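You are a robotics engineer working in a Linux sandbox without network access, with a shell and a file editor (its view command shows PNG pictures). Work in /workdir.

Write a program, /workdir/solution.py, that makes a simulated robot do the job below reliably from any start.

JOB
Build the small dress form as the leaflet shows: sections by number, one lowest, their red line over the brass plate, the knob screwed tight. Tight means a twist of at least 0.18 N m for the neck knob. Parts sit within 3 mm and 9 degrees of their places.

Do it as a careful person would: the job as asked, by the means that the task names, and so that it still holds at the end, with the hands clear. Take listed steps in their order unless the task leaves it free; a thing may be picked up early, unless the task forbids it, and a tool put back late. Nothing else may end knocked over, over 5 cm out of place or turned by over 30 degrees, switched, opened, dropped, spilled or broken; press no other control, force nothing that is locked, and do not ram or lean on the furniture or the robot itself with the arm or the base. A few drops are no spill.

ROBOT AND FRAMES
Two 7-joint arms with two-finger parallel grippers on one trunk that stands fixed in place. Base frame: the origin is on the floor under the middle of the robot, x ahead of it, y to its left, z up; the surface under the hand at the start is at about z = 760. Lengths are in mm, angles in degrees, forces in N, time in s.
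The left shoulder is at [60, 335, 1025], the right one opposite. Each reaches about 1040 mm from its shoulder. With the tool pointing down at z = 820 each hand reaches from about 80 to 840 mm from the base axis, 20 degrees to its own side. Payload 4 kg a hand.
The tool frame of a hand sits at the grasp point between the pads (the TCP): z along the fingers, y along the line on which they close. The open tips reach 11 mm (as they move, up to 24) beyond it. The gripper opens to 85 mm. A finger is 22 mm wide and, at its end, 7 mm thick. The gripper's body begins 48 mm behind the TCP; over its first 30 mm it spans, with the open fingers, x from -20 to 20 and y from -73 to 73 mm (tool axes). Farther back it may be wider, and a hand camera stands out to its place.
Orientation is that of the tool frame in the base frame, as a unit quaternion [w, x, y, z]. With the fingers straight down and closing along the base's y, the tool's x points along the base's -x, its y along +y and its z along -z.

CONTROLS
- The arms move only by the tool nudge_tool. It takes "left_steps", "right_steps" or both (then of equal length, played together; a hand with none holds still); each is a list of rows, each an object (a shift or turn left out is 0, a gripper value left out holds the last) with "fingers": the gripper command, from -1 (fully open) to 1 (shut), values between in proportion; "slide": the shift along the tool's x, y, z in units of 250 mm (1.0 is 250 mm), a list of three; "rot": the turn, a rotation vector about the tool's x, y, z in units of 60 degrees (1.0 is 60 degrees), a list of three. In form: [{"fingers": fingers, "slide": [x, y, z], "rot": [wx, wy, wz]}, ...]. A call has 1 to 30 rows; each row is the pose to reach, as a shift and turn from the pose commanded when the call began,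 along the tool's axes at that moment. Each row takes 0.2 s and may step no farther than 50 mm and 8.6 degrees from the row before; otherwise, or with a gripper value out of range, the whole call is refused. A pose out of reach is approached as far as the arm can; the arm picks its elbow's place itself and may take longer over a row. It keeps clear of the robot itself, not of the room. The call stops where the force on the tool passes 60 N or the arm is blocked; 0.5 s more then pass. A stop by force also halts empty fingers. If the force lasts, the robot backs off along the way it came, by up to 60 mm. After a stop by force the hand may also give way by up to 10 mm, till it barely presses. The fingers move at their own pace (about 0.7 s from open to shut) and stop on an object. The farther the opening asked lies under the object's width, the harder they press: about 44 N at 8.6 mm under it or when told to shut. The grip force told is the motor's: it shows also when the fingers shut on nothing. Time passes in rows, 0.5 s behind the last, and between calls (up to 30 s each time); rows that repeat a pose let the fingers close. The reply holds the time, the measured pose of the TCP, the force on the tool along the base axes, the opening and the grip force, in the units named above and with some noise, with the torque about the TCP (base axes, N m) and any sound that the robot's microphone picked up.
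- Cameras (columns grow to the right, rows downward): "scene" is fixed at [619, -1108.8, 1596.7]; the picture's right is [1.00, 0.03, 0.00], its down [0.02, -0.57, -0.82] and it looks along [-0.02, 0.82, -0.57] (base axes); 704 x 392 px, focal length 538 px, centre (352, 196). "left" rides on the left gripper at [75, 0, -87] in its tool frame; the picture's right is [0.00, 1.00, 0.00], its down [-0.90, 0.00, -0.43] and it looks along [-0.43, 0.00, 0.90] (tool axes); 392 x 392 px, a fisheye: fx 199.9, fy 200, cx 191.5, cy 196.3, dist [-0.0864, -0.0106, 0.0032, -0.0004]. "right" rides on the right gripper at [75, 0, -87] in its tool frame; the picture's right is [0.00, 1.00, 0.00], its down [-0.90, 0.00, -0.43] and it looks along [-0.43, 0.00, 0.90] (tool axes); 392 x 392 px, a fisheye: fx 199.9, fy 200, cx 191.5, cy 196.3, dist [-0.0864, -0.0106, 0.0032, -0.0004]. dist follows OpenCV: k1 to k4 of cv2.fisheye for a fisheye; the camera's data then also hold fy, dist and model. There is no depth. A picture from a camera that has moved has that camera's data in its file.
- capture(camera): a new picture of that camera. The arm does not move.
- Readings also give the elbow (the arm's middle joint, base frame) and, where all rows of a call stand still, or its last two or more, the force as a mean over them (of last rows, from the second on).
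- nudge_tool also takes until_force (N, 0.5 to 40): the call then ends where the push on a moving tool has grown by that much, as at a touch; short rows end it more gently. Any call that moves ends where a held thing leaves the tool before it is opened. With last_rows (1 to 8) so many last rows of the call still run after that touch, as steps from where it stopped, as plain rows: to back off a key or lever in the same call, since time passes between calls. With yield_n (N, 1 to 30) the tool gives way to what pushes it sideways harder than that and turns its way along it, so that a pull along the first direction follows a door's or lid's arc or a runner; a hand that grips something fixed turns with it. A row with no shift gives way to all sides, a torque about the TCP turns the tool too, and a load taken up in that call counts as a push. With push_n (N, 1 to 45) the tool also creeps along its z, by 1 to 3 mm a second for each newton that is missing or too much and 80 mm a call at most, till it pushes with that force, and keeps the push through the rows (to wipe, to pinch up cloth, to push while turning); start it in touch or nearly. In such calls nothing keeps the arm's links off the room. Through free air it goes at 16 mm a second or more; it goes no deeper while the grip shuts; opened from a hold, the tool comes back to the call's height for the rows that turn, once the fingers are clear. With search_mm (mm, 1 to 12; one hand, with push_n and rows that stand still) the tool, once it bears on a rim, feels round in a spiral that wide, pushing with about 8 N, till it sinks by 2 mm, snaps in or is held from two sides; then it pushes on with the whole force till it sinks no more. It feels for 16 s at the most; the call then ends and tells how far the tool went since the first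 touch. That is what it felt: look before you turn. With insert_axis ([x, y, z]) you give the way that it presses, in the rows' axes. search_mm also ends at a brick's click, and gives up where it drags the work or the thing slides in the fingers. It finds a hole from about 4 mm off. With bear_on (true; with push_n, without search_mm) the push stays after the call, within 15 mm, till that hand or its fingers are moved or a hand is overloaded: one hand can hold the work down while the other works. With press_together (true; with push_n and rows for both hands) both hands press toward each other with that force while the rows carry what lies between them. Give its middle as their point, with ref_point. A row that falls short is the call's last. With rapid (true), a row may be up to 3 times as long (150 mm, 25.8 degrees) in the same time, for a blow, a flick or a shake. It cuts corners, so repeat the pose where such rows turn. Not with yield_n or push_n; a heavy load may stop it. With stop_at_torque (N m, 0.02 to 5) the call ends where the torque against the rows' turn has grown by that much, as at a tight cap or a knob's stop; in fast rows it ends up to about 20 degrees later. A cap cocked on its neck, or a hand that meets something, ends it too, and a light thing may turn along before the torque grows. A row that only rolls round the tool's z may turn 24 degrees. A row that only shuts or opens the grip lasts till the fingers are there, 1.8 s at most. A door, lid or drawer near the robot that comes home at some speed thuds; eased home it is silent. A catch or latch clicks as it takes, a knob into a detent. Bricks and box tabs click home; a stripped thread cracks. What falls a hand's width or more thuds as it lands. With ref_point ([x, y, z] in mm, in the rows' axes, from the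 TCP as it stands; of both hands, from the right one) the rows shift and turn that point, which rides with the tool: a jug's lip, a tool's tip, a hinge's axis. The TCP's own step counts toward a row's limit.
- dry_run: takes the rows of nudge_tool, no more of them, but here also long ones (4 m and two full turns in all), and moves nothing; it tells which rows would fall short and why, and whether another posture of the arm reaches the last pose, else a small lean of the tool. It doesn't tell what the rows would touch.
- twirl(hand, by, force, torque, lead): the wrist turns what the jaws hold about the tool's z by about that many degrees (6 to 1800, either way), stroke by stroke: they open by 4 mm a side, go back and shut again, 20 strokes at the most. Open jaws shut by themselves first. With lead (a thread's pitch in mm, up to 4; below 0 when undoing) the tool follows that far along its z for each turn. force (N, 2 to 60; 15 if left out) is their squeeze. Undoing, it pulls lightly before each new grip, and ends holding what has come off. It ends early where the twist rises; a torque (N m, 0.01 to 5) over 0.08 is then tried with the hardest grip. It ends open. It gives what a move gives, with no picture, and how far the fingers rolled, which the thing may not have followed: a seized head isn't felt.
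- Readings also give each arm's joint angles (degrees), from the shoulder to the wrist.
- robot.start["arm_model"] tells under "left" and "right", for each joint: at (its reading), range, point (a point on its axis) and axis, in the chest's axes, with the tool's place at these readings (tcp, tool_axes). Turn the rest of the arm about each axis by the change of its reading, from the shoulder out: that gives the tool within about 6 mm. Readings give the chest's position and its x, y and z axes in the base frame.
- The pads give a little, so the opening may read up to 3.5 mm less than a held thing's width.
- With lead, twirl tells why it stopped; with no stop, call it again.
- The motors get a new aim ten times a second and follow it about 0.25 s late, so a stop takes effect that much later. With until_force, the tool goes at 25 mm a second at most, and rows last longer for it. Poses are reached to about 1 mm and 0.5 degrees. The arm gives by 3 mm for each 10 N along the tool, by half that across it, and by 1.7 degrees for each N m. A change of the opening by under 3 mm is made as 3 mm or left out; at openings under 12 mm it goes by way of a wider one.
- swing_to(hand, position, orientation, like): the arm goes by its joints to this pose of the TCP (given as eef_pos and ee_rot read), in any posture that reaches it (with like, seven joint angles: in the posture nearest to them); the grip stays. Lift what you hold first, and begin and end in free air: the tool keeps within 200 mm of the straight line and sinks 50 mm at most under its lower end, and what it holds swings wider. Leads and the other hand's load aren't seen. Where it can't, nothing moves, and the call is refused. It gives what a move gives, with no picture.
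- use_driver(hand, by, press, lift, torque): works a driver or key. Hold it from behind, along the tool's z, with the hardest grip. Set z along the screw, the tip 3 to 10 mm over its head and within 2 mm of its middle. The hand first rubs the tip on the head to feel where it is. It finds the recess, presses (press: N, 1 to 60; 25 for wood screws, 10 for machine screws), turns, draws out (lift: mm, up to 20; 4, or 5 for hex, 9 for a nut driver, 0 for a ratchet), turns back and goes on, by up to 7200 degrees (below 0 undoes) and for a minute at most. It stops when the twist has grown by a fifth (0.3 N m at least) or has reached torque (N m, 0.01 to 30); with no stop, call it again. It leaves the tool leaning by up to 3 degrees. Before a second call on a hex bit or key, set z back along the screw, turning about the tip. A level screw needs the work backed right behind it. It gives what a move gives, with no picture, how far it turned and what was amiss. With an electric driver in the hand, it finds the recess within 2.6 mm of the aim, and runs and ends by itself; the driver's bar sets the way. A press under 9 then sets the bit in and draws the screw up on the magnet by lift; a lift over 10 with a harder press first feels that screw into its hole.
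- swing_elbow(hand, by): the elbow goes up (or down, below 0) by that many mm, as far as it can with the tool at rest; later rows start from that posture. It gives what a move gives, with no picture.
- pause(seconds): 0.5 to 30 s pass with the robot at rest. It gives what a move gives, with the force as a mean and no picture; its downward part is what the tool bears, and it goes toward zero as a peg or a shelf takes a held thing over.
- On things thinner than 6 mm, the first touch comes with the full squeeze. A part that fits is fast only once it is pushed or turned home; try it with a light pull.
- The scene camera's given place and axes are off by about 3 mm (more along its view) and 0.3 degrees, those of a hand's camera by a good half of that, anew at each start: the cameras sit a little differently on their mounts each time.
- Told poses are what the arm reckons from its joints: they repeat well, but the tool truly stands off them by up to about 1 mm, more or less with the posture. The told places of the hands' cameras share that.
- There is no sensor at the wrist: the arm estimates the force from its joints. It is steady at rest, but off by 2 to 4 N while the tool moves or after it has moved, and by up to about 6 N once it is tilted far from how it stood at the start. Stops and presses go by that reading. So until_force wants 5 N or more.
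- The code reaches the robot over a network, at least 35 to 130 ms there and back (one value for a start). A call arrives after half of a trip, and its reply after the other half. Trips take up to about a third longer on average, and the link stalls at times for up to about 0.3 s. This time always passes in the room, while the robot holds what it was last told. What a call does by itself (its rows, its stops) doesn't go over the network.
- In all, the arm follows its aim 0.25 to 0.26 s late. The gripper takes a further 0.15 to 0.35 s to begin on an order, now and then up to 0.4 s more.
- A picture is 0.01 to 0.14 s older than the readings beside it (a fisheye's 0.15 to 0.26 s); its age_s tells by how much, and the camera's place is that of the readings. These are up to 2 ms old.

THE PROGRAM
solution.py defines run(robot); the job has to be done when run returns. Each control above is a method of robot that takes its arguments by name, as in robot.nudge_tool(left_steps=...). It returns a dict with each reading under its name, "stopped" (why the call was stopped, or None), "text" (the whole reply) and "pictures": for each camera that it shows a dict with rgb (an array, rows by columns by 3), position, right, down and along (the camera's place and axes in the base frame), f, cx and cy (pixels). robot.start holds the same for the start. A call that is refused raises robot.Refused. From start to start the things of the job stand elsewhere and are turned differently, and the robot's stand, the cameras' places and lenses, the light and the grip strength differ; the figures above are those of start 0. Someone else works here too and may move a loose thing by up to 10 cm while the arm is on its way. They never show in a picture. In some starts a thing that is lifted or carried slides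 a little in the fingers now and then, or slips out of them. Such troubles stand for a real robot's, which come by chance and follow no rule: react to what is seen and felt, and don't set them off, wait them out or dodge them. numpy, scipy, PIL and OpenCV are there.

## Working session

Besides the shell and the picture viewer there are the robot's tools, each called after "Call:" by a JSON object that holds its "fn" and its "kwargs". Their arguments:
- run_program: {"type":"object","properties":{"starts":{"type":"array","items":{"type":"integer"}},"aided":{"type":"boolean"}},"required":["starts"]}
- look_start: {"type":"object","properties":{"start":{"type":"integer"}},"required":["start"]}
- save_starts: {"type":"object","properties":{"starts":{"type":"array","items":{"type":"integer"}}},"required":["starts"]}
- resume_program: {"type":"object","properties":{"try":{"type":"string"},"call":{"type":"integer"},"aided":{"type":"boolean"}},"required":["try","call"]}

Start 0 reads:
clock: 0.0
left_eef_pos: [393.1, 239.1, 1109.6]
left_ee_rot: [0.0, 0.0, 1.0, 0.0]
left_wrist_force: [0.0, 0.0, 0.0]
left_ft_torque: [0.0, 0.0, 0.0]
left_finger_gap: 85.2
left_gripper_force: 0.1
left_joint angles: [0.8, 4.9, -15.7, 89.8, 1.4, 85.4, 163.3]
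left_elbow: [95.1, 334.9, 1444.2]
right_eef_pos: [519.0, -161.5, 1002.6]
right_ee_rot: [0.0, 0.0, 1.0, 0.0]
right_wrist_force: [0.0, 0.0, 0.0]
right_ft_torque: [0.0, 0.0, 0.0]
right_finger_gap: 85.2
right_gripper_force: 0.1
right_joint angles: [-3.6, 32.0, -40.1, 79.0, 20.6, 76.4, 143.0]
right_elbow: [278.2, -351.1, 1384.0]
chest position: [0.1, -0.1, 1024.8]
chest axes: [[1.0, 0.0, 0.0], [0.0, 1.0, 0.0], [0.0, 0.0, 1.0]]
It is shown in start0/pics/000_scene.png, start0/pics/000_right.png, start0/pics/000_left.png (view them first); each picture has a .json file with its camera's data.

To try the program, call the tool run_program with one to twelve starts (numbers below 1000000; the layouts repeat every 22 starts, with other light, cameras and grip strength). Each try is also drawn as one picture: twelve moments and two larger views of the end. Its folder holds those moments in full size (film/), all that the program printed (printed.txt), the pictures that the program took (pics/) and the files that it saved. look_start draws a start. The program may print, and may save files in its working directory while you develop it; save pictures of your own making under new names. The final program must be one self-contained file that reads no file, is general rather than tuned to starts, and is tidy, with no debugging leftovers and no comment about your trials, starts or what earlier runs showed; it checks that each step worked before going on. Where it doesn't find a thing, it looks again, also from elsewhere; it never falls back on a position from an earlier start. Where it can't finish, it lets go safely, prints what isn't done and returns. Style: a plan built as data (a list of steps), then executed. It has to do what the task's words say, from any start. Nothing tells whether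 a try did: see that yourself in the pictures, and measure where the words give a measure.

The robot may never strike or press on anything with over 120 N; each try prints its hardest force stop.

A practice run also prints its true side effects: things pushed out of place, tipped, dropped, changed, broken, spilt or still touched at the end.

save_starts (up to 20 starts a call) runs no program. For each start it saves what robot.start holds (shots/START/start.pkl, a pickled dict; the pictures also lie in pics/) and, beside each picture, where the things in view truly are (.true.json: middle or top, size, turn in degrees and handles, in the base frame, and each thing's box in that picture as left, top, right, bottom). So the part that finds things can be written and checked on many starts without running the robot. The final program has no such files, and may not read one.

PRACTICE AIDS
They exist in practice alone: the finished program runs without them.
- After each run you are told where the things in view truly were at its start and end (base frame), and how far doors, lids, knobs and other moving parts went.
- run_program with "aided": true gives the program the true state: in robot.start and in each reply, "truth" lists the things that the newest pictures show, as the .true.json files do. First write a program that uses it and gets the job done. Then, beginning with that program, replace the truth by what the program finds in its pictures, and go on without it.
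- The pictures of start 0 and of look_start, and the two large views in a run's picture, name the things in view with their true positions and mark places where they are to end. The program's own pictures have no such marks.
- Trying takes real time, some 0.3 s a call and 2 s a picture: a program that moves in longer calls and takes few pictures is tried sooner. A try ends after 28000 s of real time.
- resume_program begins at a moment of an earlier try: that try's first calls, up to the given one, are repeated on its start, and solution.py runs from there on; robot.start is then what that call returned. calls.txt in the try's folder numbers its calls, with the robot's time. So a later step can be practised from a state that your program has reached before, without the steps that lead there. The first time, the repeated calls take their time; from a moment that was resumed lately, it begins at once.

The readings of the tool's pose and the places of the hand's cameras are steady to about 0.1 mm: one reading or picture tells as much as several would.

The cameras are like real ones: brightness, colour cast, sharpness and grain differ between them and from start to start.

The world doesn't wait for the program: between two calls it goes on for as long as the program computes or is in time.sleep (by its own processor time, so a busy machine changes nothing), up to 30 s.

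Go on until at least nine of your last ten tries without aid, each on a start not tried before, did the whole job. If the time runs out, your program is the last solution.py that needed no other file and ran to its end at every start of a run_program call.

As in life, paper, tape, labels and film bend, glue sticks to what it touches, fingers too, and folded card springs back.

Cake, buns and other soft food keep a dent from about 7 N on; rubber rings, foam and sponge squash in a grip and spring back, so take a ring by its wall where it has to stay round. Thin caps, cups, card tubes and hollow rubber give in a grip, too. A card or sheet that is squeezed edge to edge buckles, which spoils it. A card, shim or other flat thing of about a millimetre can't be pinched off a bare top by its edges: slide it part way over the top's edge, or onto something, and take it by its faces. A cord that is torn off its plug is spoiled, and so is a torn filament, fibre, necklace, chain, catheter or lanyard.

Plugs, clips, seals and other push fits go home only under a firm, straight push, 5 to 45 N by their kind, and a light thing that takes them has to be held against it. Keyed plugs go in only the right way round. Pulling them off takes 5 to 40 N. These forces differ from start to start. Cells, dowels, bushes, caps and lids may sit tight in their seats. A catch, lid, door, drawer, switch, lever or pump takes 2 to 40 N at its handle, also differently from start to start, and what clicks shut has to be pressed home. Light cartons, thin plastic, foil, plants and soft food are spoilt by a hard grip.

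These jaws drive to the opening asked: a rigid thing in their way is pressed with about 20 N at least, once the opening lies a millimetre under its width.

```bash
cd /workdir; ls -laR . | head -50; cat start0/pics/*.json; nproc; free -g
```

```text
.:
total 16
drwxr-xr-x  4 agent agent 4096 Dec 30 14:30 .
drwxr-xr-x 22 root  root  4096 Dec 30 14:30 ..
drwxr-xr-x  2 agent agent 4096 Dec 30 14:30 pics
drwxr-xr-x  3 agent agent 4096 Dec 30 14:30 start0

./pics:
total 8
drwxr-xr-x 2 agent agent 4096 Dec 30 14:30 .
drwxr-xr-x 4 agent agent 4096 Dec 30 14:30 ..

./start0:
total 12
drwxr-xr-x 3 agent agent 4096 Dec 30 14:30 .
drwxr-xr-x 4 agent agent 4096 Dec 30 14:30 ..
drwxr-xr-x 2 agent agent 4096 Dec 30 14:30 pics

./start0/pics:
total 896
drwxr-xr-x 2 agent agent   4096 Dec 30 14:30 .
drwxr-xr-x 3 agent agent   4096 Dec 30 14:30 ..
-rw-r--r-- 1 agent agent    271 Jan  1  1970 000_left.json
-rw-r--r-- 1 agent agent 250482 Jan  1  1970 000_left.png
-rw-r--r-- 1 agent agent    270 Jan  1  1970 000_right.json
-rw-r--r-- 1 agent agent 198120 Jan  1  1970 000_right.png
-rw-r--r-- 1 agent agent    196 Jan  1  1970 000_scene.json
-rw-r--r-- 1 agent agent 439202 Jan  1  1970 000_scene.png
{"position": [317.7, 238.0, 1195.4], "right": [-0.0008, 1.0, 0.0005], "down": [0.9017, 0.0006, 0.4324], "along": [0.4324, 0.0008, -0.9017], "f": 199.9, "cx": 191.5, "cy": 196.3, "fy": 200.0, "dist": [-0.0864, -0.0106, 0.0032, -0.0004], "model": "fisheye", "age_s": 0.231}{"position": [442.8, -160.0, 1089.9], "right": [0.0002, 1.0, 0.0], "down": [0.9018, -0.0002, 0.4321], "along": [0.4321, -0.0001, -0.9018], "f": 199.9, "cx": 191.5, "cy": 196.3, "fy": 200.0, "dist": [-0.0864, -0.0106, 0.0032, -0.0004], "model": "fisheye", "age_s": 0.168}{"position": [619.0, -1108.8, 1596.7], "right": [0.9996, 0.0268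, 0.0], "down": [0.0153, -0.5692, -0.8221], "along": [-0.022, 0.8218, -0.5694], "f": 538.5, "cx": 352.0, "cy": 196.0, "age_s": 0.065}2
               total        used        free      shared  buff/cache   available
Mem:               3           0           3           0           0           3
Swap:              0           0           0
```

View /workdir/start0/pics/000_scene.png

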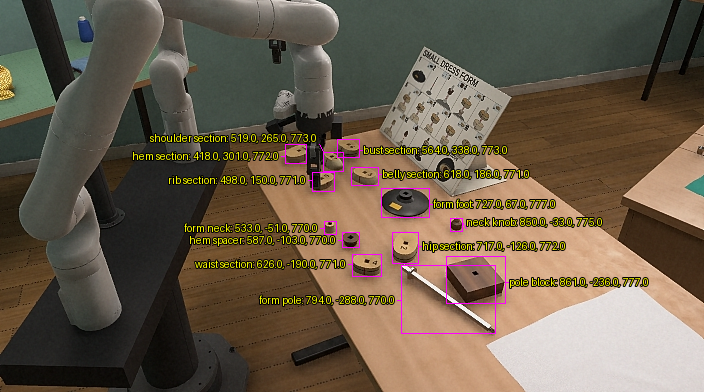

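View /workdir/start0/pics/000_right.png

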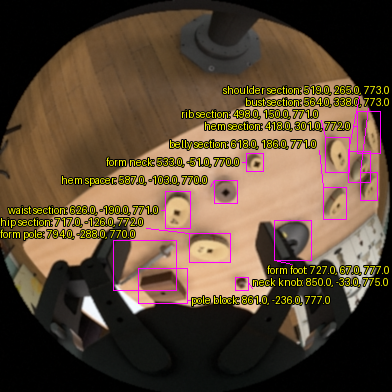

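View /workdir/start0/pics/000_left.png

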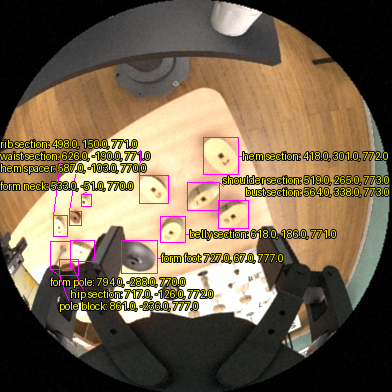

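Call:
{"fn": "save_starts", "kwargs": {"starts": [0,1,2,3,4,5,6,7,8,9,10,11,12,13,14,15,16,17,18,19]}}

```text
shots/0: start.pkl, pics/000_scene.true.json, pics/000_right.true.json, pics/000_left.true.json
shots/1: start.pkl, pics/000_scene.true.json, pics/000_right.true.json, pics/000_left.true.json
shots/2: start.pkl, pics/000_scene.true.json, pics/000_right.true.json, pics/000_left.true.json
shots/3: start.pkl, pics/000_scene.true.json, pics/000_right.true.json, pics/000_left.true.json
shots/4: start.pkl, pics/000_scene.true.json, pics/000_right.true.json, pics/000_left.true.json
shots/5: start.pkl, pics/000_scene.true.json, pics/000_right.true.json, pics/000_left.true.json
shots/6: start.pkl, pics/000_scene.true.json, pics/000_right.true.json, pics/000_left.true.json
shots/7: start.pkl, pics/000_scene.true.json, pics/000_right.true.json, pics/000_left.true.json
shots/8: start.pkl, pics/000_scene.true.json, pics/000_right.true.json, pics/000_left.true.json
shots/9: start.pkl, pics/000_scene.true.json, pics/000_right.true.json, pics/000_left.true.json
shots/10: start.pkl, pics/000_scene.true.json, pics/000_right.true.json, pics/000_left.true.json
shots/11: start.pkl, pics/000_scene.true.json, pics/000_right.true.json, pics/000_left.true.json
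shots/12: start.pkl, pics/000_scene.true.json, pics/000_right.true.json, pics/000_left.true.json
shots/13: start.pkl, pics/000_scene.true.json, pics/000_right.true.json, pics/000_left.true.json
shots/14: start.pkl, pics/000_scene.true.json, pics/000_right.true.json, pics/000_left.true.json
shots/15: start.pkl, pics/000_scene.true.json, pics/000_right.true.json, pics/000_left.true.json
shots/16: start.pkl, pics/000_scene.true.json, pics/000_right.true.json, pics/000_left.true.json
shots/17: start.pkl, pics/000_scene.true.json, pics/000_right.true.json, pics/000_left.true.json
shots/18: start.pkl, pics/000_scene.true.json, pics/000_right.true.json, pics/000_left.true.json
shots/19: start.pkl, pics/000_scene.true.json, pics/000_right.true.json, pics/000_left.true.json
```

Call:
{"fn": "look_start", "kwargs": {"start": 1}}

```text
clock: 0.0
left_eef_pos: [489.9, 307.9, 1052.1]
left_ee_rot: [0.0, 0.001, 1.0, 0.0]
left_wrist_force: [0.0, 0.0, 0.0]
left_ft_torque: [0.0, 0.0, 0.0]
left_finger_gap: 85.2
left_gripper_force: 0.1
left_joint angles: [-33.5, 26.1, -56.3, 83.8, 21.7, 81.6, 156.8]
left_elbow: [206.0, 436.1, 1404.8]
right_eef_pos: [453.0, -81.9, 1056.4]
right_ee_rot: [0.001, 0.002, 1.0, 0.001]
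right_wrist_force: [0.0, 0.0, 0.0]
right_ft_torque: [0.0, 0.0, 0.0]
right_finger_gap: 85.2
right_gripper_force: 0.1
right_joint angles: [20.1, 22.7, -18.5, 77.3, 7.1, 81.0, 141.5]
right_elbow: [212.9, -280.0, 1414.2]
chest position: [-0.0, -0.1, 1024.7]
chest axes: [[1.0, 0.0, 0.0], [0.0, 1.0, 0.0], [0.0, 0.0, 1.0]]
pictures: runs/002_start1/pics/000_scene.png, runs/002_start1/pics/000_right.png, runs/002_start1/pics/000_left.png
```

```bash
cd /workdir; cat shots/0/pics/000_scene.true.json; echo; python3 -c "
import pickle
s=pickle.load(open('shots/0/start.pkl','rb'))
for k,v in s.items():
    if k=='pictures':
        for c,p in v.items(): print(c,{a:(b if a!='rgb' else b.shape) for a,b in p.items()})
    else: print(k,':',v)
"; python3 -c "import cv2,numpy,scipy;print(cv2.__version__,numpy.__version__,scipy.__version__)"; pip list 2>/dev/null; python3 --version
```

```text
{"time_s": 0.0, "things": [{"name": "form foot", "centre": [727.0, 67.0, 777.0], "size": [128.0, 128.0, 34.0], "yaw": -40.0, "tilt": 0, "foot_top_z": [760.0, 794.0], "box": [381, 188, 429, 217]}, {"name": "form pole", "centre": [794.0, -288.0, 770.0], "size": [30.0, 30.0, 246.0], "yaw": 45.0, "tilt": 93, "foot_top_z": [749.0, 791.0], "box": [401, 265, 495, 333]}, {"name": "hem spacer", "centre": [587.0, -103.0, 770.0], "size": [40.0, 40.0, 20.0], "yaw": -42.0, "tilt": 0, "foot_top_z": [760.0, 780.0], "box": [342, 232, 359, 247]}, {"name": "hem section", "centre": [418.0, 301.0, 772.0], "size": [88.0, 57.0, 24.0], "yaw": 43.0, "tilt": 0, "foot_top_z": [760.0, 784.0], "box": [285, 144, 306, 163]}, {"name": "hip section", "centre": [717.0, -126.0, 772.0], "size": [88.0, 58.0, 24.0], "yaw": -105.0, "tilt": 0, "foot_top_z": [760.0, 784.0], "box": [392, 232, 418, 263]}, {"name": "belly section", "centre":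 [618.0, 186.0, 771.0], "size": [83.0, 54.0, 22.0], "yaw": -33.0, "tilt": 0, "foot_top_z": [760.0, 782.0], "box": [351, 167, 378, 185]}, {"name": "waist section", "centre": [626.0, -190.0, 771.0], "size": [67.0, 46.0, 22.0], "yaw": -15.0, "tilt": 0, "foot_top_z": [760.0, 782.0], "box": [352, 254, 381, 276]}, {"name": "rib section", "centre": [498.0, 150.0, 771.0], "size": [73.0, 51.0, 22.0], "yaw": 43.0, "tilt": 0, "foot_top_z": [760.0, 782.0], "box": [312, 172, 334, 191]}, {"name": "bust section", "centre": [564.0, 338.0, 773.0], "size": [83.0, 56.0, 26.0], "yaw": -52.0, "tilt": 0, "foot_top_z": [760.0, 786.0], "box": [337, 139, 359, 157]}, {"name": "shoulder section", "centre": [519.0, 265.0, 773.0], "size": [89.0, 49.0, 26.0], "yaw": -51.0, "tilt": 0, "foot_top_z": [760.0, 786.0], "box": [323, 152, 343, 171]}, {"name": "form neck", "centre": [533.0, -51.0, 770.0], "size": [29.0, 29.0, 20.0], "yaw": -103.0, "tilt": 0, "foot_top_z": [760.0, 780.0], "box": [324, 221, 336, 234]}, {"name": "neck knob", "centre": [850.0, -33.0, 775.0], "size": [28.0, 28.0, 30.0], "yaw": -110.0, "tilt": 0, "foot_top_z": [760.0, 790.0], "box": [450, 218, 462, 231]}, {"name": "pole block", "centre": [861.0, -236.0, 777.0], "size": [90.0, 90.0, 34.0], "yaw": -68.0, "tilt": 0, "foot_top_z": [760.0, 794.0], "box": [446, 256, 505, 303]}]}
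stopped : None
text : clock: 0.0
left_eef_pos: [393.1, 239.1, 1109.6]
left_ee_rot: [0.0, 0.0, 1.0, 0.0]
left_wrist_force: [0.0, 0.0, 0.0]
left_ft_torque: [0.0, 0.0, 0.0]
left_finger_gap: 85.2
left_gripper_force: 0.1
left_joint angles: [0.8, 4.9, -15.7, 89.8, 1.4, 85.4, 163.3]
left_elbow: [95.1, 334.9, 1444.2]
right_eef_pos: [519.0, -161.5, 1002.6]
right_ee_rot: [0.0, 0.0, 1.0, 0.0]
right_wrist_force: [0.0, 0.0, 0.0]
right_ft_torque: [0.0, 0.0, 0.0]
right_finger_gap: 85.2
right_gripper_force: 0.1
right_joint angles: [-3.6, 32.0, -40.1, 79.0, 20.6, 76.4, 143.0]
right_elbow: [278.2, -351.1, 1384.0]
chest position: [0.1, -0.1, 1024.8]
chest axes: [[1.0, 0.0, 0.0], [0.0, 1.0, 0.0], [0.0, 0.0, 1.0]]
clock : 0.0
left_eef_pos : [393.1, 239.1, 1109.6]
left_ee_rot : [0.0, 0.0, 1.0, 0.0]
left_wrist_force : [0.0, 0.0, 0.0]
left_ft_torque : [0.0, 0.0, 0.0]
left_finger_gap : 85.2
left_gripper_force : 0.1
left_joint angles : [0.8, 4.9, -15.7, 89.8, 1.4, 85.4, 163.3]
left_elbow : [95.1, 334.9, 1444.2]
right_eef_pos : [519.0, -161.5, 1002.6]
right_ee_rot : [0.0, 0.0, 1.0, 0.0]
right_wrist_force : [0.0, 0.0, 0.0]
right_ft_torque : [0.0, 0.0, 0.0]
right_finger_gap : 85.2
right_gripper_force : 0.1
right_joint angles : [-3.6, 32.0, -40.1, 79.0, 20.6, 76.4, 143.0]
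right_elbow : [278.2, -351.1, 1384.0]
chest position : [0.1, -0.1, 1024.8]
chest axes : [[1.0, 0.0, 0.0], [0.0, 1.0, 0.0], [0.0, 0.0, 1.0]]
scene {'position': array([  619. , -1108.8,  1596.7]), 'right': array([0.9996, 0.0268, 0.    ]), 'down': array([ 0.0153, -0.5692, -0.8221]), 'along': array([-0.022 ,  0.8218, -0.5694]), 'f': 538.5, 'cx': 352.0, 'cy': 196.0, 'age_s': 0.065, 'rgb': (392, 704, 3)}
right {'position': array([ 442.8, -160. , 1089.9]), 'right': array([2.e-04, 1.e+00, 0.e+00]), 'down': array([ 9.018e-01, -2.000e-04,  4.321e-01]), 'along': array([ 4.321e-01, -1.000e-04, -9.018e-01]), 'f': 199.9, 'cx': 191.5, 'cy': 196.3, 'fy': 200.0, 'dist': array([-0.0864, -0.0106,  0.0032, -0.0004]), 'model': 'fisheye', 'age_s': 0.168, 'rgb': (392, 392, 3)}
left {'position': array([ 317.7,  238. , 1195.4]), 'right': array([-8.e-04,  1.e+00,  5.e-04]), 'down': array([9.017e-01, 6.000e-04, 4.324e-01]), 'along': array([ 4.324e-01,  8.000e-04, -9.017e-01]), 'f': 199.9, 'cx': 191.5, 'cy': 196.3, 'fy': 200.0, 'dist': array([-0.0864, -0.0106,  0.0032, -0.0004]), 'model': 'fisheye', 'age_s': 0.231, 'rgb': (392, 392, 3)}
arm_model : {'left': {'at': [0.85, 4.95, -15.73, 89.84, 1.37, 85.37, 163.34], 'range': [[-175.0, 175.0], [-126.0, 126.0], [-175.0, 175.0], [2.0, 145.0], [-175.0, 175.0], [-117.0, 117.0], [-175.0, 175.0]], 'point': [[60.0, 330.0, -128.4], [60.1, 335.4, 0.0], [78.3, 341.5, 209.6], [94.7, 335.1, 419.3], [291.9, 269.5, 402.8], [393.0, 239.2, 394.2], [393.1, 239.0, 226.8]], 'axis': [[0.0, 0.0, -1.0], [0.0148, 0.9999, 0.0], [0.0862, -0.0013, 0.9963], [0.2843, 0.9585, -0.0234], [0.9551, -0.2852, -0.0803], [0.2862, 0.9582, 0.0004], [0.0005, 0.0003, -1.0]], 'slides': [False, False, False, False, False, False, False], 'tcp': [393.1, 239.1, 84.7], 'tool_axes': [[-1.0, -0.0006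, -0.0005], [-0.0006, 1.0, 0.0003], [0.0005, 0.0003, -1.0]]}, 'right': {'at': [-3.62, 31.95, -40.14, 78.99, 20.55, 76.39, 142.98], 'range': [[-175.0, 175.0], [-126.0, 126.0], [-175.0, 175.0], [2.0, 145.0], [-175.0, 175.0], [-117.0, 117.0], [-175.0, 175.0]], 'point': [[60.0, -330.0, -128.4], [59.7, -335.4, 0.0], [170.4, -348.8, 178.5], [278.3, -350.7, 359.2], [436.9, -223.7, 312.4], [519.0, -161.6, 287.5], [519.0, -161.4, 120.0]], 'axis': [[0.0, 0.0, 1.0], [0.0631, 0.998, 0.0], [-0.5281, 0.0334, -0.8485], [-0.4977, 0.7975, 0.3412], [-0.7762, -0.585, 0.2351], [-0.6019, 0.7986, -0.0001], [-0.0003, -0.0001, 1.0]], 'slides': [False, False, False, False, False, False, False], 'tcp': [519.0, -161.4, -22.0], 'tool_axes': [[-1.0, 0.0003, -0.0003], [0.0003, 1.0, 0.0001], [0.0003, 0.0001, -1.0]]}}
4.12.0 2.3.5 1.16.1
Python 3.13.15
```

View /workdir/runs/002_start1/pics/000_scene.png

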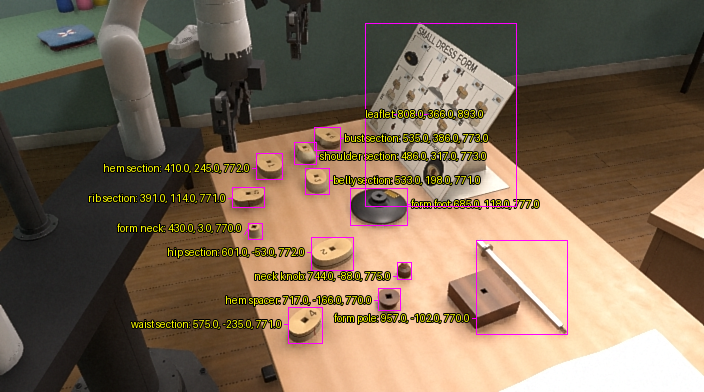

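Call:
{"fn": "save_starts", "kwargs": {"starts": [20,21,22,23,24,25,26,27,28,29,30,31,32,33,34,35,36,37,38,39]}}

```text
shots/20: start.pkl, pics/000_scene.true.json, pics/000_right.true.json, pics/000_left.true.json
shots/21: start.pkl, pics/000_scene.true.json, pics/000_right.true.json, pics/000_left.true.json
shots/22: start.pkl, pics/000_scene.true.json, pics/000_right.true.json, pics/000_left.true.json
shots/23: start.pkl, pics/000_scene.true.json, pics/000_right.true.json, pics/000_left.true.json
shots/24: start.pkl, pics/000_scene.true.json, pics/000_right.true.json, pics/000_left.true.json
shots/25: start.pkl, pics/000_scene.true.json, pics/000_right.true.json, pics/000_left.true.json
shots/26: start.pkl, pics/000_scene.true.json, pics/000_right.true.json, pics/000_left.true.json
shots/27: start.pkl, pics/000_scene.true.json, pics/000_right.true.json, pics/000_left.true.json
shots/28: start.pkl, pics/000_scene.true.json, pics/000_right.true.json, pics/000_left.true.json
shots/29: start.pkl, pics/000_scene.true.json, pics/000_right.true.json, pics/000_left.true.json
shots/30: start.pkl, pics/000_scene.true.json, pics/000_right.true.json, pics/000_left.true.json
shots/31: start.pkl, pics/000_scene.true.json, pics/000_right.true.json, pics/000_left.true.json
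shots/32: start.pkl, pics/000_scene.true.json, pics/000_right.true.json, pics/000_left.true.json
shots/33: start.pkl, pics/000_scene.true.json, pics/000_right.true.json, pics/000_left.true.json
shots/34: start.pkl, pics/000_scene.true.json, pics/000_right.true.json, pics/000_left.true.json
shots/35: start.pkl, pics/000_scene.true.json, pics/000_right.true.json, pics/000_left.true.json
shots/36: start.pkl, pics/000_scene.true.json, pics/000_right.true.json, pics/000_left.true.json
shots/37: start.pkl, pics/000_scene.true.json, pics/000_right.true.json, pics/000_left.true.json
shots/38: start.pkl, pics/000_scene.true.json, pics/000_right.true.json, pics/000_left.true.json
shots/39: start.pkl, pics/000_scene.true.json, pics/000_right.true.json, pics/000_left.true.json
```

```bash
cd /workdir; mkdir -p tools view; cat > tools/lay.py <<'E'
import json,glob,pickle,sys
import numpy as np, cv2
for s in range(24):
    T={}
    for c in ['scene','left','right']:
        try:
            for t in json.load(open(f'shots/{s}/pics/000_{c}.true.json'))['things']: T[t['name']]=t
        except Exception as e: pass
    st=pickle.load(open(f'shots/{s}/start.pkl','rb'))
    print(s,'cam',st['pictures']['scene']['position'],st['pictures']['scene']['f'],st['left_eef_pos'],st['right_eef_pos'],st['chest position'])
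    print('   ','; '.join(f"{n.replace(' section','')} {[int(x) for x in t['centre']]} y{int(t['yaw'])} t{t['tilt']}" for n,t in T.items()))
E
python3 tools/lay.py
python3 -c "
import cv2,numpy as np
for k in range(2):
    ims=[cv2.imread(f'shots/{s}/pics/000_scene.png') for s in range(k*12,k*12+12)]
    cv2.imwrite(f'view/m{k}.png',np.vstack([np.hstack(ims[i*3:i*3+3]) for i in range(4)]))
"
```

```text
0 cam [  619.  -1108.8  1596.7] 538.5 [393.1, 239.1, 1109.6] [519.0, -161.5, 1002.6] [0.1, -0.1, 1024.8]
    form foot [727, 67, 777] y-40 t0; form pole [794, -288, 770] y45 t93; hem spacer [587, -103, 770] y-42 t0; hem [418, 301, 772] y43 t0; hip [717, -126, 772] y-105 t0; belly [618, 186, 771] y-33 t0; waist [626, -190, 771] y-15 t0; rib [498, 150, 771] y43 t0; bust [564, 338, 773] y-52 t0; shoulder [519, 265, 773] y-51 t0; form neck [533, -51, 770] y-103 t0; neck knob [850, -33, 775] y-110 t0; pole block [861, -236, 777] y-68 t0
1 cam [ 708.7 -835.3 1498.4] 538.5 [489.9, 307.9, 1052.1] [453.0, -81.9, 1056.4] [-0.0, -0.1, 1024.7]
    form foot [685, 118, 777] y143 t0; form pole [957, -102, 770] y32 t93; hem spacer [717, -166, 770] y-76 t0; hem [410, 245, 772] y-57 t0; hip [601, -53, 772] y-142 t0; belly [533, 198, 771] y-71 t0; waist [575, -235, 771] y56 t0; rib [391, 114, 771] y16 t0; bust [535, 386, 773] y-47 t0; shoulder [486, 317, 773] y-59 t0; form neck [430, 3, 770] y-93 t0; neck knob [744, -88, 775] y-128 t0; leaflet [808, 366, 893] y-63 t0
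2 cam [ 389.3 -734.3 1481.4] 514.2 [518.3, 163.1, 1031.8] [408.2, -211.7, 1096.7] [0.1, -0.1, 1024.9]
    form foot [582, -27, 777] y146 t0; form pole [734, -259, 770] y166 t93; hem spacer [730, 4, 770] y-13 t0; hem [326, 209, 772] y-26 t0; hip [526, -196, 772] y32 t0; belly [588, 140, 771] y-41 t0; waist [650, -294, 771] y163 t0; rib [353, 50, 771] y59 t0; bust [527, 231, 773] y-45 t0; shoulder [437, 114, 773] y-33 t0; form neck [437, -112, 770] y-91 t0; neck knob [674, -129, 775] y27 t0; leaflet [773, 260, 893] y-63 t0
3 cam [ 502.7 -754.  1424.8] 509.9 [514.0, 177.6, 1018.3] [433.9, -152.8, 1098.8] [0.0, 0.1, 1024.9]
    form foot [528, -11, 777] y-14 t0; form pole [765, 25, 770] y23 t93; hem spacer [934, -129, 770] y-39 t0; hem [473, 204, 772] y-72 t0; hip [605, -180, 772] y-26 t0; belly [669, 206, 771] y-65 t0; waist [672, -280, 771] y-59 t0; rib [426, 101, 771] y13 t0; bust [475, 362, 773] y6 t0; shoulder [571, 152, 773] y-52 t0; form neck [793, -109, 770] y153 t0; neck knob [732, -185, 775] y-33 t0; leaflet [843, 330, 893] y-63 t0
4 cam [-248.   244.  1423.7] 538.5 [435.8, 146.9, 1067.1] [479.1, -256.2, 1036.4] [-0.0, -0.3, 1024.6]
    form foot [587, -41, 777] y-91 t0; form pole [917, -150, 770] y0 t93; hem spacer [479, -165, 770] y-177 t0; hem [350, 168, 772] y-69 t0; hip [540, -250, 772] y-168 t0; belly [550, 145, 771] y-93 t0; waist [627, -351, 771] y-47 t0; rib [409, -71, 771] y162 t0; bust [505, 277, 773] y-50 t0; shoulder [442, 66, 773] y-37 t0; form neck [725, -93, 770] y65 t0; neck knob [681, -270, 775] y177 t0; leaflet [773, 260, 893] y-63 t0; pole block [846, -270, 777] y-71 t0
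5 cam [ 426.4 -684.3 1965.6] 538.5 [526.8, 310.4, 1008.1] [440.9, -130.8, 1104.0] [0.2, -0.0, 1024.9]
    form foot [581, 127, 777] y-43 t0; form pole [750, -188, 770] y-18 t93; hem spacer [767, -59, 770] y-174 t0; hem [418, 285, 772] y-45 t0; hip [539, -182, 772] y122 t0; belly [649, 235, 771] y130 t0; waist [675, -257, 771] y29 t0; rib [399, 163, 771] y-46 t0; bust [493, 360, 773] y-112 t0; shoulder [522, 240, 773] y36 t0; form neck [672, -30, 770] y114 t0; neck knob [696, -135, 775] y-62 t0; leaflet [808, 366, 893] y-63 t0
6 cam [ 618.1 -706.4 1527.7] 434.8 [434.9, 149.4, 1100.3] [487.9, -239.7, 1012.7] [0.0, -0.2, 1024.8]
    form foot [674, 10, 777] y138 t0; form pole [770, -95, 770] y106 t93; hem spacer [868, -118, 770] y-119 t0; hem [353, 234, 772] y-73 t0; hip [581, -278, 772] y53 t0; belly [584, 209, 771] y-61 t0; waist [685, -347, 771] y58 t0; rib [439, 110, 771] y170 t0; bust [482, 298, 773] y118 t0; shoulder [538, 136, 773] y136 t0; form neck [461, -73, 770] y159 t0; neck knob [733, -211, 775] y-57 t0; pole block [826, -268, 777] y-63 t0
7 cam [ 396.5 -934.7 1441.2] 538.5 [483.7, 247.6, 1012.0] [420.2, -187.3, 1097.9] [0.1, -0.1, 1024.7]
    form foot [585, -11, 777] y125 t0; form pole [982, -114, 770] y99 t93; hem spacer [951, 0, 770] y-135 t0; hem [335, 192, 772] y-90 t0; hip [586, -222, 772] y-19 t0; belly [625, 184, 771] y-66 t0; waist [675, -347, 771] y-6 t0; rib [438, 52, 771] y-59 t0; bust [542, 310, 773] y-42 t0; shoulder [489, 201, 773] y-64 t0; form neck [737, -34, 770] y99 t0; neck knob [709, -156, 775] y70 t0; leaflet [808, 295, 893] y-63 t0
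8 cam [ -49.4  367.2 1511.2] 451.8 [415.6, 350.9, 1103.4] [451.5, -86.1, 1101.2] [-0.0, -0.0, 1024.9]
    form foot [562, 121, 777] y-22 t0; form pole [601, -74, 770] y-50 t93; hem spacer [568, -224, 770] y-168 t0; hem [364, 284, 772] y111 t0; hip [490, -56, 772] y75 t0; belly [608, 276, 771] y-68 t0; waist [675, -169, 771] y173 t0; rib [402, 48, 771] y-64 t0; bust [522, 395, 773] y-58 t0; shoulder [491, 277, 773] y-45 t0; form neck [846, 38, 770] y-79 t0; neck knob [621, -8, 775] y-48 t0
9 cam [ 743.1 -830.3 1373. ] 462.6 [500.8, 211.8, 1045.6] [389.8, -244.1, 1107.3] [-0.1, -0.0, 1024.8]
    form foot [624, -81, 777] y16 t0; form pole [853, -70, 770] y-1 t93; hem spacer [937, -181, 770] y142 t0; hem [407, 160, 772] y-147 t0; hip [564, -246, 772] y-169 t0; belly [690, 113, 771] y-60 t0; waist [742, -377, 771] y-154 t0; rib [491, -6, 771] y99 t0; bust [601, 233, 773] y-54 t0; shoulder [561, 100, 773] y-72 t0; form neck [806, -187, 770] y89 t0; neck knob [670, -219, 775] y174 t0; leaflet [879, 224, 893] y-63 t0
10 cam [ 371.3 -949.  1663.4] 538.5 [479.7, 254.8, 1074.0] [530.4, -119.1, 1014.4] [0.1, -0.1, 1024.8]
    form foot [689, 35, 777] y-79 t0; form pole [718, -149, 775] y139 t95; hem spacer [493, 1, 770] y136 t0; hem [418, 275, 772] y-70 t0; hip [552, -90, 772] y-53 t0; belly [657, 221, 771] y-68 t0; waist [607, -248, 771] y-156 t0; rib [445, 124, 771] y-171 t0; bust [573, 349, 773] y-34 t0; shoulder [538, 238, 773] y-67 t0; form neck [821, 79, 770] y-88 t0; neck knob [647, -111, 775] y-140 t0; pole block [768, -186, 777] y-51 t0; leaflet [843, 330, 893] y-63 t0
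11 cam [ 563.1 -816.9 1929.4] 538.5 [463.8, 283.1, 1052.6] [373.3, -48.4, 1082.0] [-0.0, -0.0, 1024.9]
    form foot [686, 107, 777] y-116 t0; form pole [926, -119, 770] y11 t93; hem spacer [723, -115, 770] y107 t0; hem [393, 319, 772] y-31 t0; hip [534, -10, 772] y134 t0; belly [621, 324, 771] y-63 t0; waist [624, -158, 771] y-103 t0; rib [503, 188, 771] y77 t0; bust [563, 422, 773] y-62 t0; shoulder [563, 259, 773] y-53 t0; form neck [781, 190, 770] y-143 t0; neck knob [773, 5, 775] y-11 t0; leaflet [843, 401, 893] y-63 t0
12 cam [-197.7  163.9 1447.8] 488.5 [434.4, 150.6, 1073.8] [418.2, -191.0, 1079.8] [-0.0, 0.2, 1024.9]
    form foot [709, -31, 777] y-48 t0; form pole [651, -155, 770] y54 t93; hem spacer [786, -116, 770] y-20 t0; hem [337, 110, 772] y180 t0; hip [459, -224, 772] y126 t0; belly [595, 114, 771] y-79 t0; waist [586, -309, 771] y156 t0; rib [386, 13, 771] y34 t0; bust [490, 273, 773] y-53 t0; shoulder [462, 68, 773] y-30 t0; form neck [485, -105, 770] y17 t0; neck knob [674, -212, 775] y-29 t0; leaflet [773, 260, 893] y-63 t0
13 cam [-295.7  363.7 1506.5] 538.5 [479.6, 553.4, 1025.1] [507.0, -384.7, 1028.2] [0.0, 0.2, 1024.9]
    form foot [656, -148, 777] y-66 t0; form pole [809, -476, 770] y-152 t93; hem spacer [913, -200, 770] y-165 t0; hem [408, 51, 772] y159 t0; hip [636, -342, 772] y38 t0; belly [660, 60, 771] y-50 t0; waist [704, -519, 771] y-170 t0; rib [466, -134, 771] y-48 t0; bust [569, 163, 773] y-69 t0; shoulder [515, -31, 773] y76 t0; form neck [721, -6, 770] y7 t0; neck knob [784, -216, 775] y-83 t0
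14 cam [ 534.7 -639.9 1642.4] 435.9 [441.2, 128.8, 1052.0] [433.2, -153.7, 1065.7] [-0.0, -0.2, 1024.8]
    form foot [672, 4, 777] y-125 t0; form pole [790, -45, 770] y118 t93; hem spacer [872, -202, 770] y-171 t0; hem [285, 180, 772] y-145 t0; hip [557, -77, 772] y134 t0; belly [557, 184, 771] y-62 t0; waist [683, -350, 771] y-56 t0; rib [397, 110, 771] y120 t0; bust [482, 287, 773] y-50 t0; shoulder [531, 61, 773] y-95 t0; form neck [473, -141, 770] y-123 t0; neck knob [651, -140, 775] y-158 t0; leaflet [773, 260, 893] y-63 t0
15 cam [ 568.2 -707.5 1523.1] 451.2 [497.7, 217.8, 1035.6] [411.0, -206.0, 1102.1] [-0.0, -0.2, 1024.8]
    form foot [661, -47, 777] y50 t0; form pole [876, -187, 770] y97 t93; hem spacer [572, -328, 770] y78 t0; hem [457, 119, 772] y-84 t0; hip [527, -211, 772] y76 t0; belly [642, 118, 771] y-43 t0; waist [746, -247, 771] y-165 t0; rib [338, 174, 771] y-39 t0; bust [520, 305, 773] y-46 t0; shoulder [496, 215, 773] y-60 t0; form neck [799, -12, 770] y62 t0; neck knob [474, -135, 775] y130 t0; leaflet [808, 295, 893] y-63 t0
16 cam [  535.  -1373.7  1828.1] 538.5 [490.3, 235.0, 1012.8] [423.5, -179.0, 1077.8] [-0.0, -0.2, 1024.8]
    form foot [689, 31, 777] y-63 t0; form pole [639, -296, 770] y177 t93; hem spacer [824, -7, 770] y165 t0; hem [469, 222, 772] y-57 t0; hip [595, -154, 772] y70 t0; belly [679, 205, 771] y-68 t0; waist [778, -310, 771] y-115 t0; rib [542, 99, 771] y-171 t0; bust [609, 315, 773] y-54 t0; shoulder [567, 215, 773] y-60 t0; form neck [615, 144, 770] y129 t0; neck knob [778, -144, 775] y-162 t0; leaflet [879, 295, 893] y-63 t0
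17 cam [   6.3  297.7 1649.3] 431.3 [449.4, 307.1, 1078.9] [535.1, -96.3, 1002.2] [0.1, 0.1, 1024.7]
    form foot [680, 39, 777] y169 t0; form pole [652, -157, 770] y-15 t93; hem spacer [528, 103, 770] y19 t0; hem [338, 277, 772] y153 t0; hip [516, -127, 772] y176 t0; belly [593, 241, 771] y135 t0; waist [576, -214, 771] y-96 t0; rib [436, 63, 771] y-168 t0; bust [428, 366, 773] y-132 t0; shoulder [444, 216, 773] y-24 t0; form neck [581, -52, 770] y52 t0; neck knob [636, -92, 775] y136 t0; pole block [826, -197, 777] y-63 t0; leaflet [808, 366, 893] y-63 t0
18 cam [  397.6 -1269.5  2067.3] 538.5 [497.0, 220.2, 1049.8] [505.9, -199.7, 1011.4] [0.2, -0.1, 1024.9]
    form foot [725, -63, 777] y7 t0; form pole [766, -339, 770] y150 t93; hem spacer [502, -119, 770] y47 t0; hem [377, 152, 772] y-136 t0; hip [587, -173, 772] y154 t0; belly [643, 140, 771] y-37 t0; waist [634, -319, 771] y-150 t0; rib [469, -2, 771] y108 t0; bust [568, 279, 773] y-50 t0; shoulder [515, 111, 773] y-89 t0; form neck [785, -189, 770] y43 t0; neck knob [721, -264, 775] y73 t0; leaflet [843, 260, 893] y-63 t0
19 cam [ 715.5 -993.8 1681.1] 538.5 [543.6, 356.6, 1020.5] [443.6, -119.3, 1080.3] [0.0, -0.1, 1024.7]
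    form foot [654, 66, 777] y-63 t0; form pole [718, -98, 770] y-108 t93; hem spacer [903, -71, 770] y-172 t0; hem [396, 265, 772] y-124 t0; hip [548, -101, 772] y-11 t0; belly [561, 182, 771] y-128 t0; waist [680, -315, 771] y32 t0; rib [438, 150, 771] y113 t0; bust [556, 341, 773] y-57 t0; shoulder [504, 244, 773] y30 t0; form neck [722, -25, 770] y104 t0; neck knob [772, -187, 775] y100 t0; leaflet [843, 330, 893] y-63 t0
20 cam [-123.4  250.7 1475.1] 529.2 [444.7, 117.0, 1066.7] [459.9, -289.9, 1104.0] [-0.0, 0.1, 1024.7]
    form foot [586, -45, 777] y49 t0; form pole [841, -224, 770] y63 t93; hem spacer [840, -98, 770] y180 t0; hem [397, 190, 772] y-35 t0; hip [620, -217, 772] y1 t0; belly [644, 170, 771] y-68 t0; waist [652, -426, 771] y175 t0; rib [433, 45, 771] y135 t0; bust [501, 244, 773] y10 t0; shoulder [552, 115, 773] y-88 t0; form neck [731, 69, 770] y-145 t0; neck knob [736, -234, 775] y-59 t0
21 cam [ 434.4 -520.7 1471.5] 477.1 [467.9, 276.2, 1089.0] [450.2, -92.8, 1099.2] [-0.1, 0.0, 1024.7]
    form foot [751, 132, 777] y133 t0; form pole [674, -80, 770] y136 t93; hem spacer [650, 2, 770] y-42 t0; hem [407, 360, 772] y-41 t0; hip [537, 88, 772] y-176 t0; belly [659, 353, 771] y-51 t0; waist [705, -128, 771] y40 t0; rib [519, 234, 771] y-103 t0; bust [591, 437, 773] y-49 t0; shoulder [628, 270, 773] y-53 t0; form neck [909, 123, 770] y143 t0; neck knob [758, -67, 775] y-62 t0
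22 cam [ 537.8 -550.1 1693.5] 436.6 [472.2, 269.2, 1092.3] [444.3, -118.5, 1072.1] [0.1, 0.1, 1024.8]
    form foot [727, 67, 777] y-40 t0; form pole [794, -288, 770] y45 t93; hem spacer [587, -103, 770] y-42 t0; hem [418, 301, 772] y43 t0; hip [717, -126, 772] y-105 t0; belly [618, 186, 771] y-33 t0; waist [626, -190, 771] y-15 t0; rib [498, 150, 771] y43 t0; bust [564, 338, 773] y-52 t0; shoulder [519, 265, 773] y-51 t0; form neck [533, -51, 770] y-103 t0; neck knob [850, -33, 775] y-110 t0; leaflet [843, 330, 893] y-63 t0
23 cam [ 456.3 -727.  1621.3] 528.2 [444.5, 313.3, 1048.8] [374.0, -40.8, 1081.9] [0.1, -0.1, 1025.0]
    form foot [685, 118, 777] y143 t0; form pole [957, -102, 770] y32 t93; hem spacer [717, -166, 770] y-76 t0; hem [410, 245, 772] y-57 t0; hip [601, -53, 772] y-142 t0; belly [533, 198, 771] y-71 t0; waist [575, -235, 771] y56 t0; rib [391, 114, 771] y16 t0; bust [535, 386, 773] y-47 t0; shoulder [486, 317, 773] y-59 t0; form neck [430, 3, 770] y-93 t0; neck knob [744, -88, 775] y-128 t0; leaflet [808, 366, 893] y-63 t0
```

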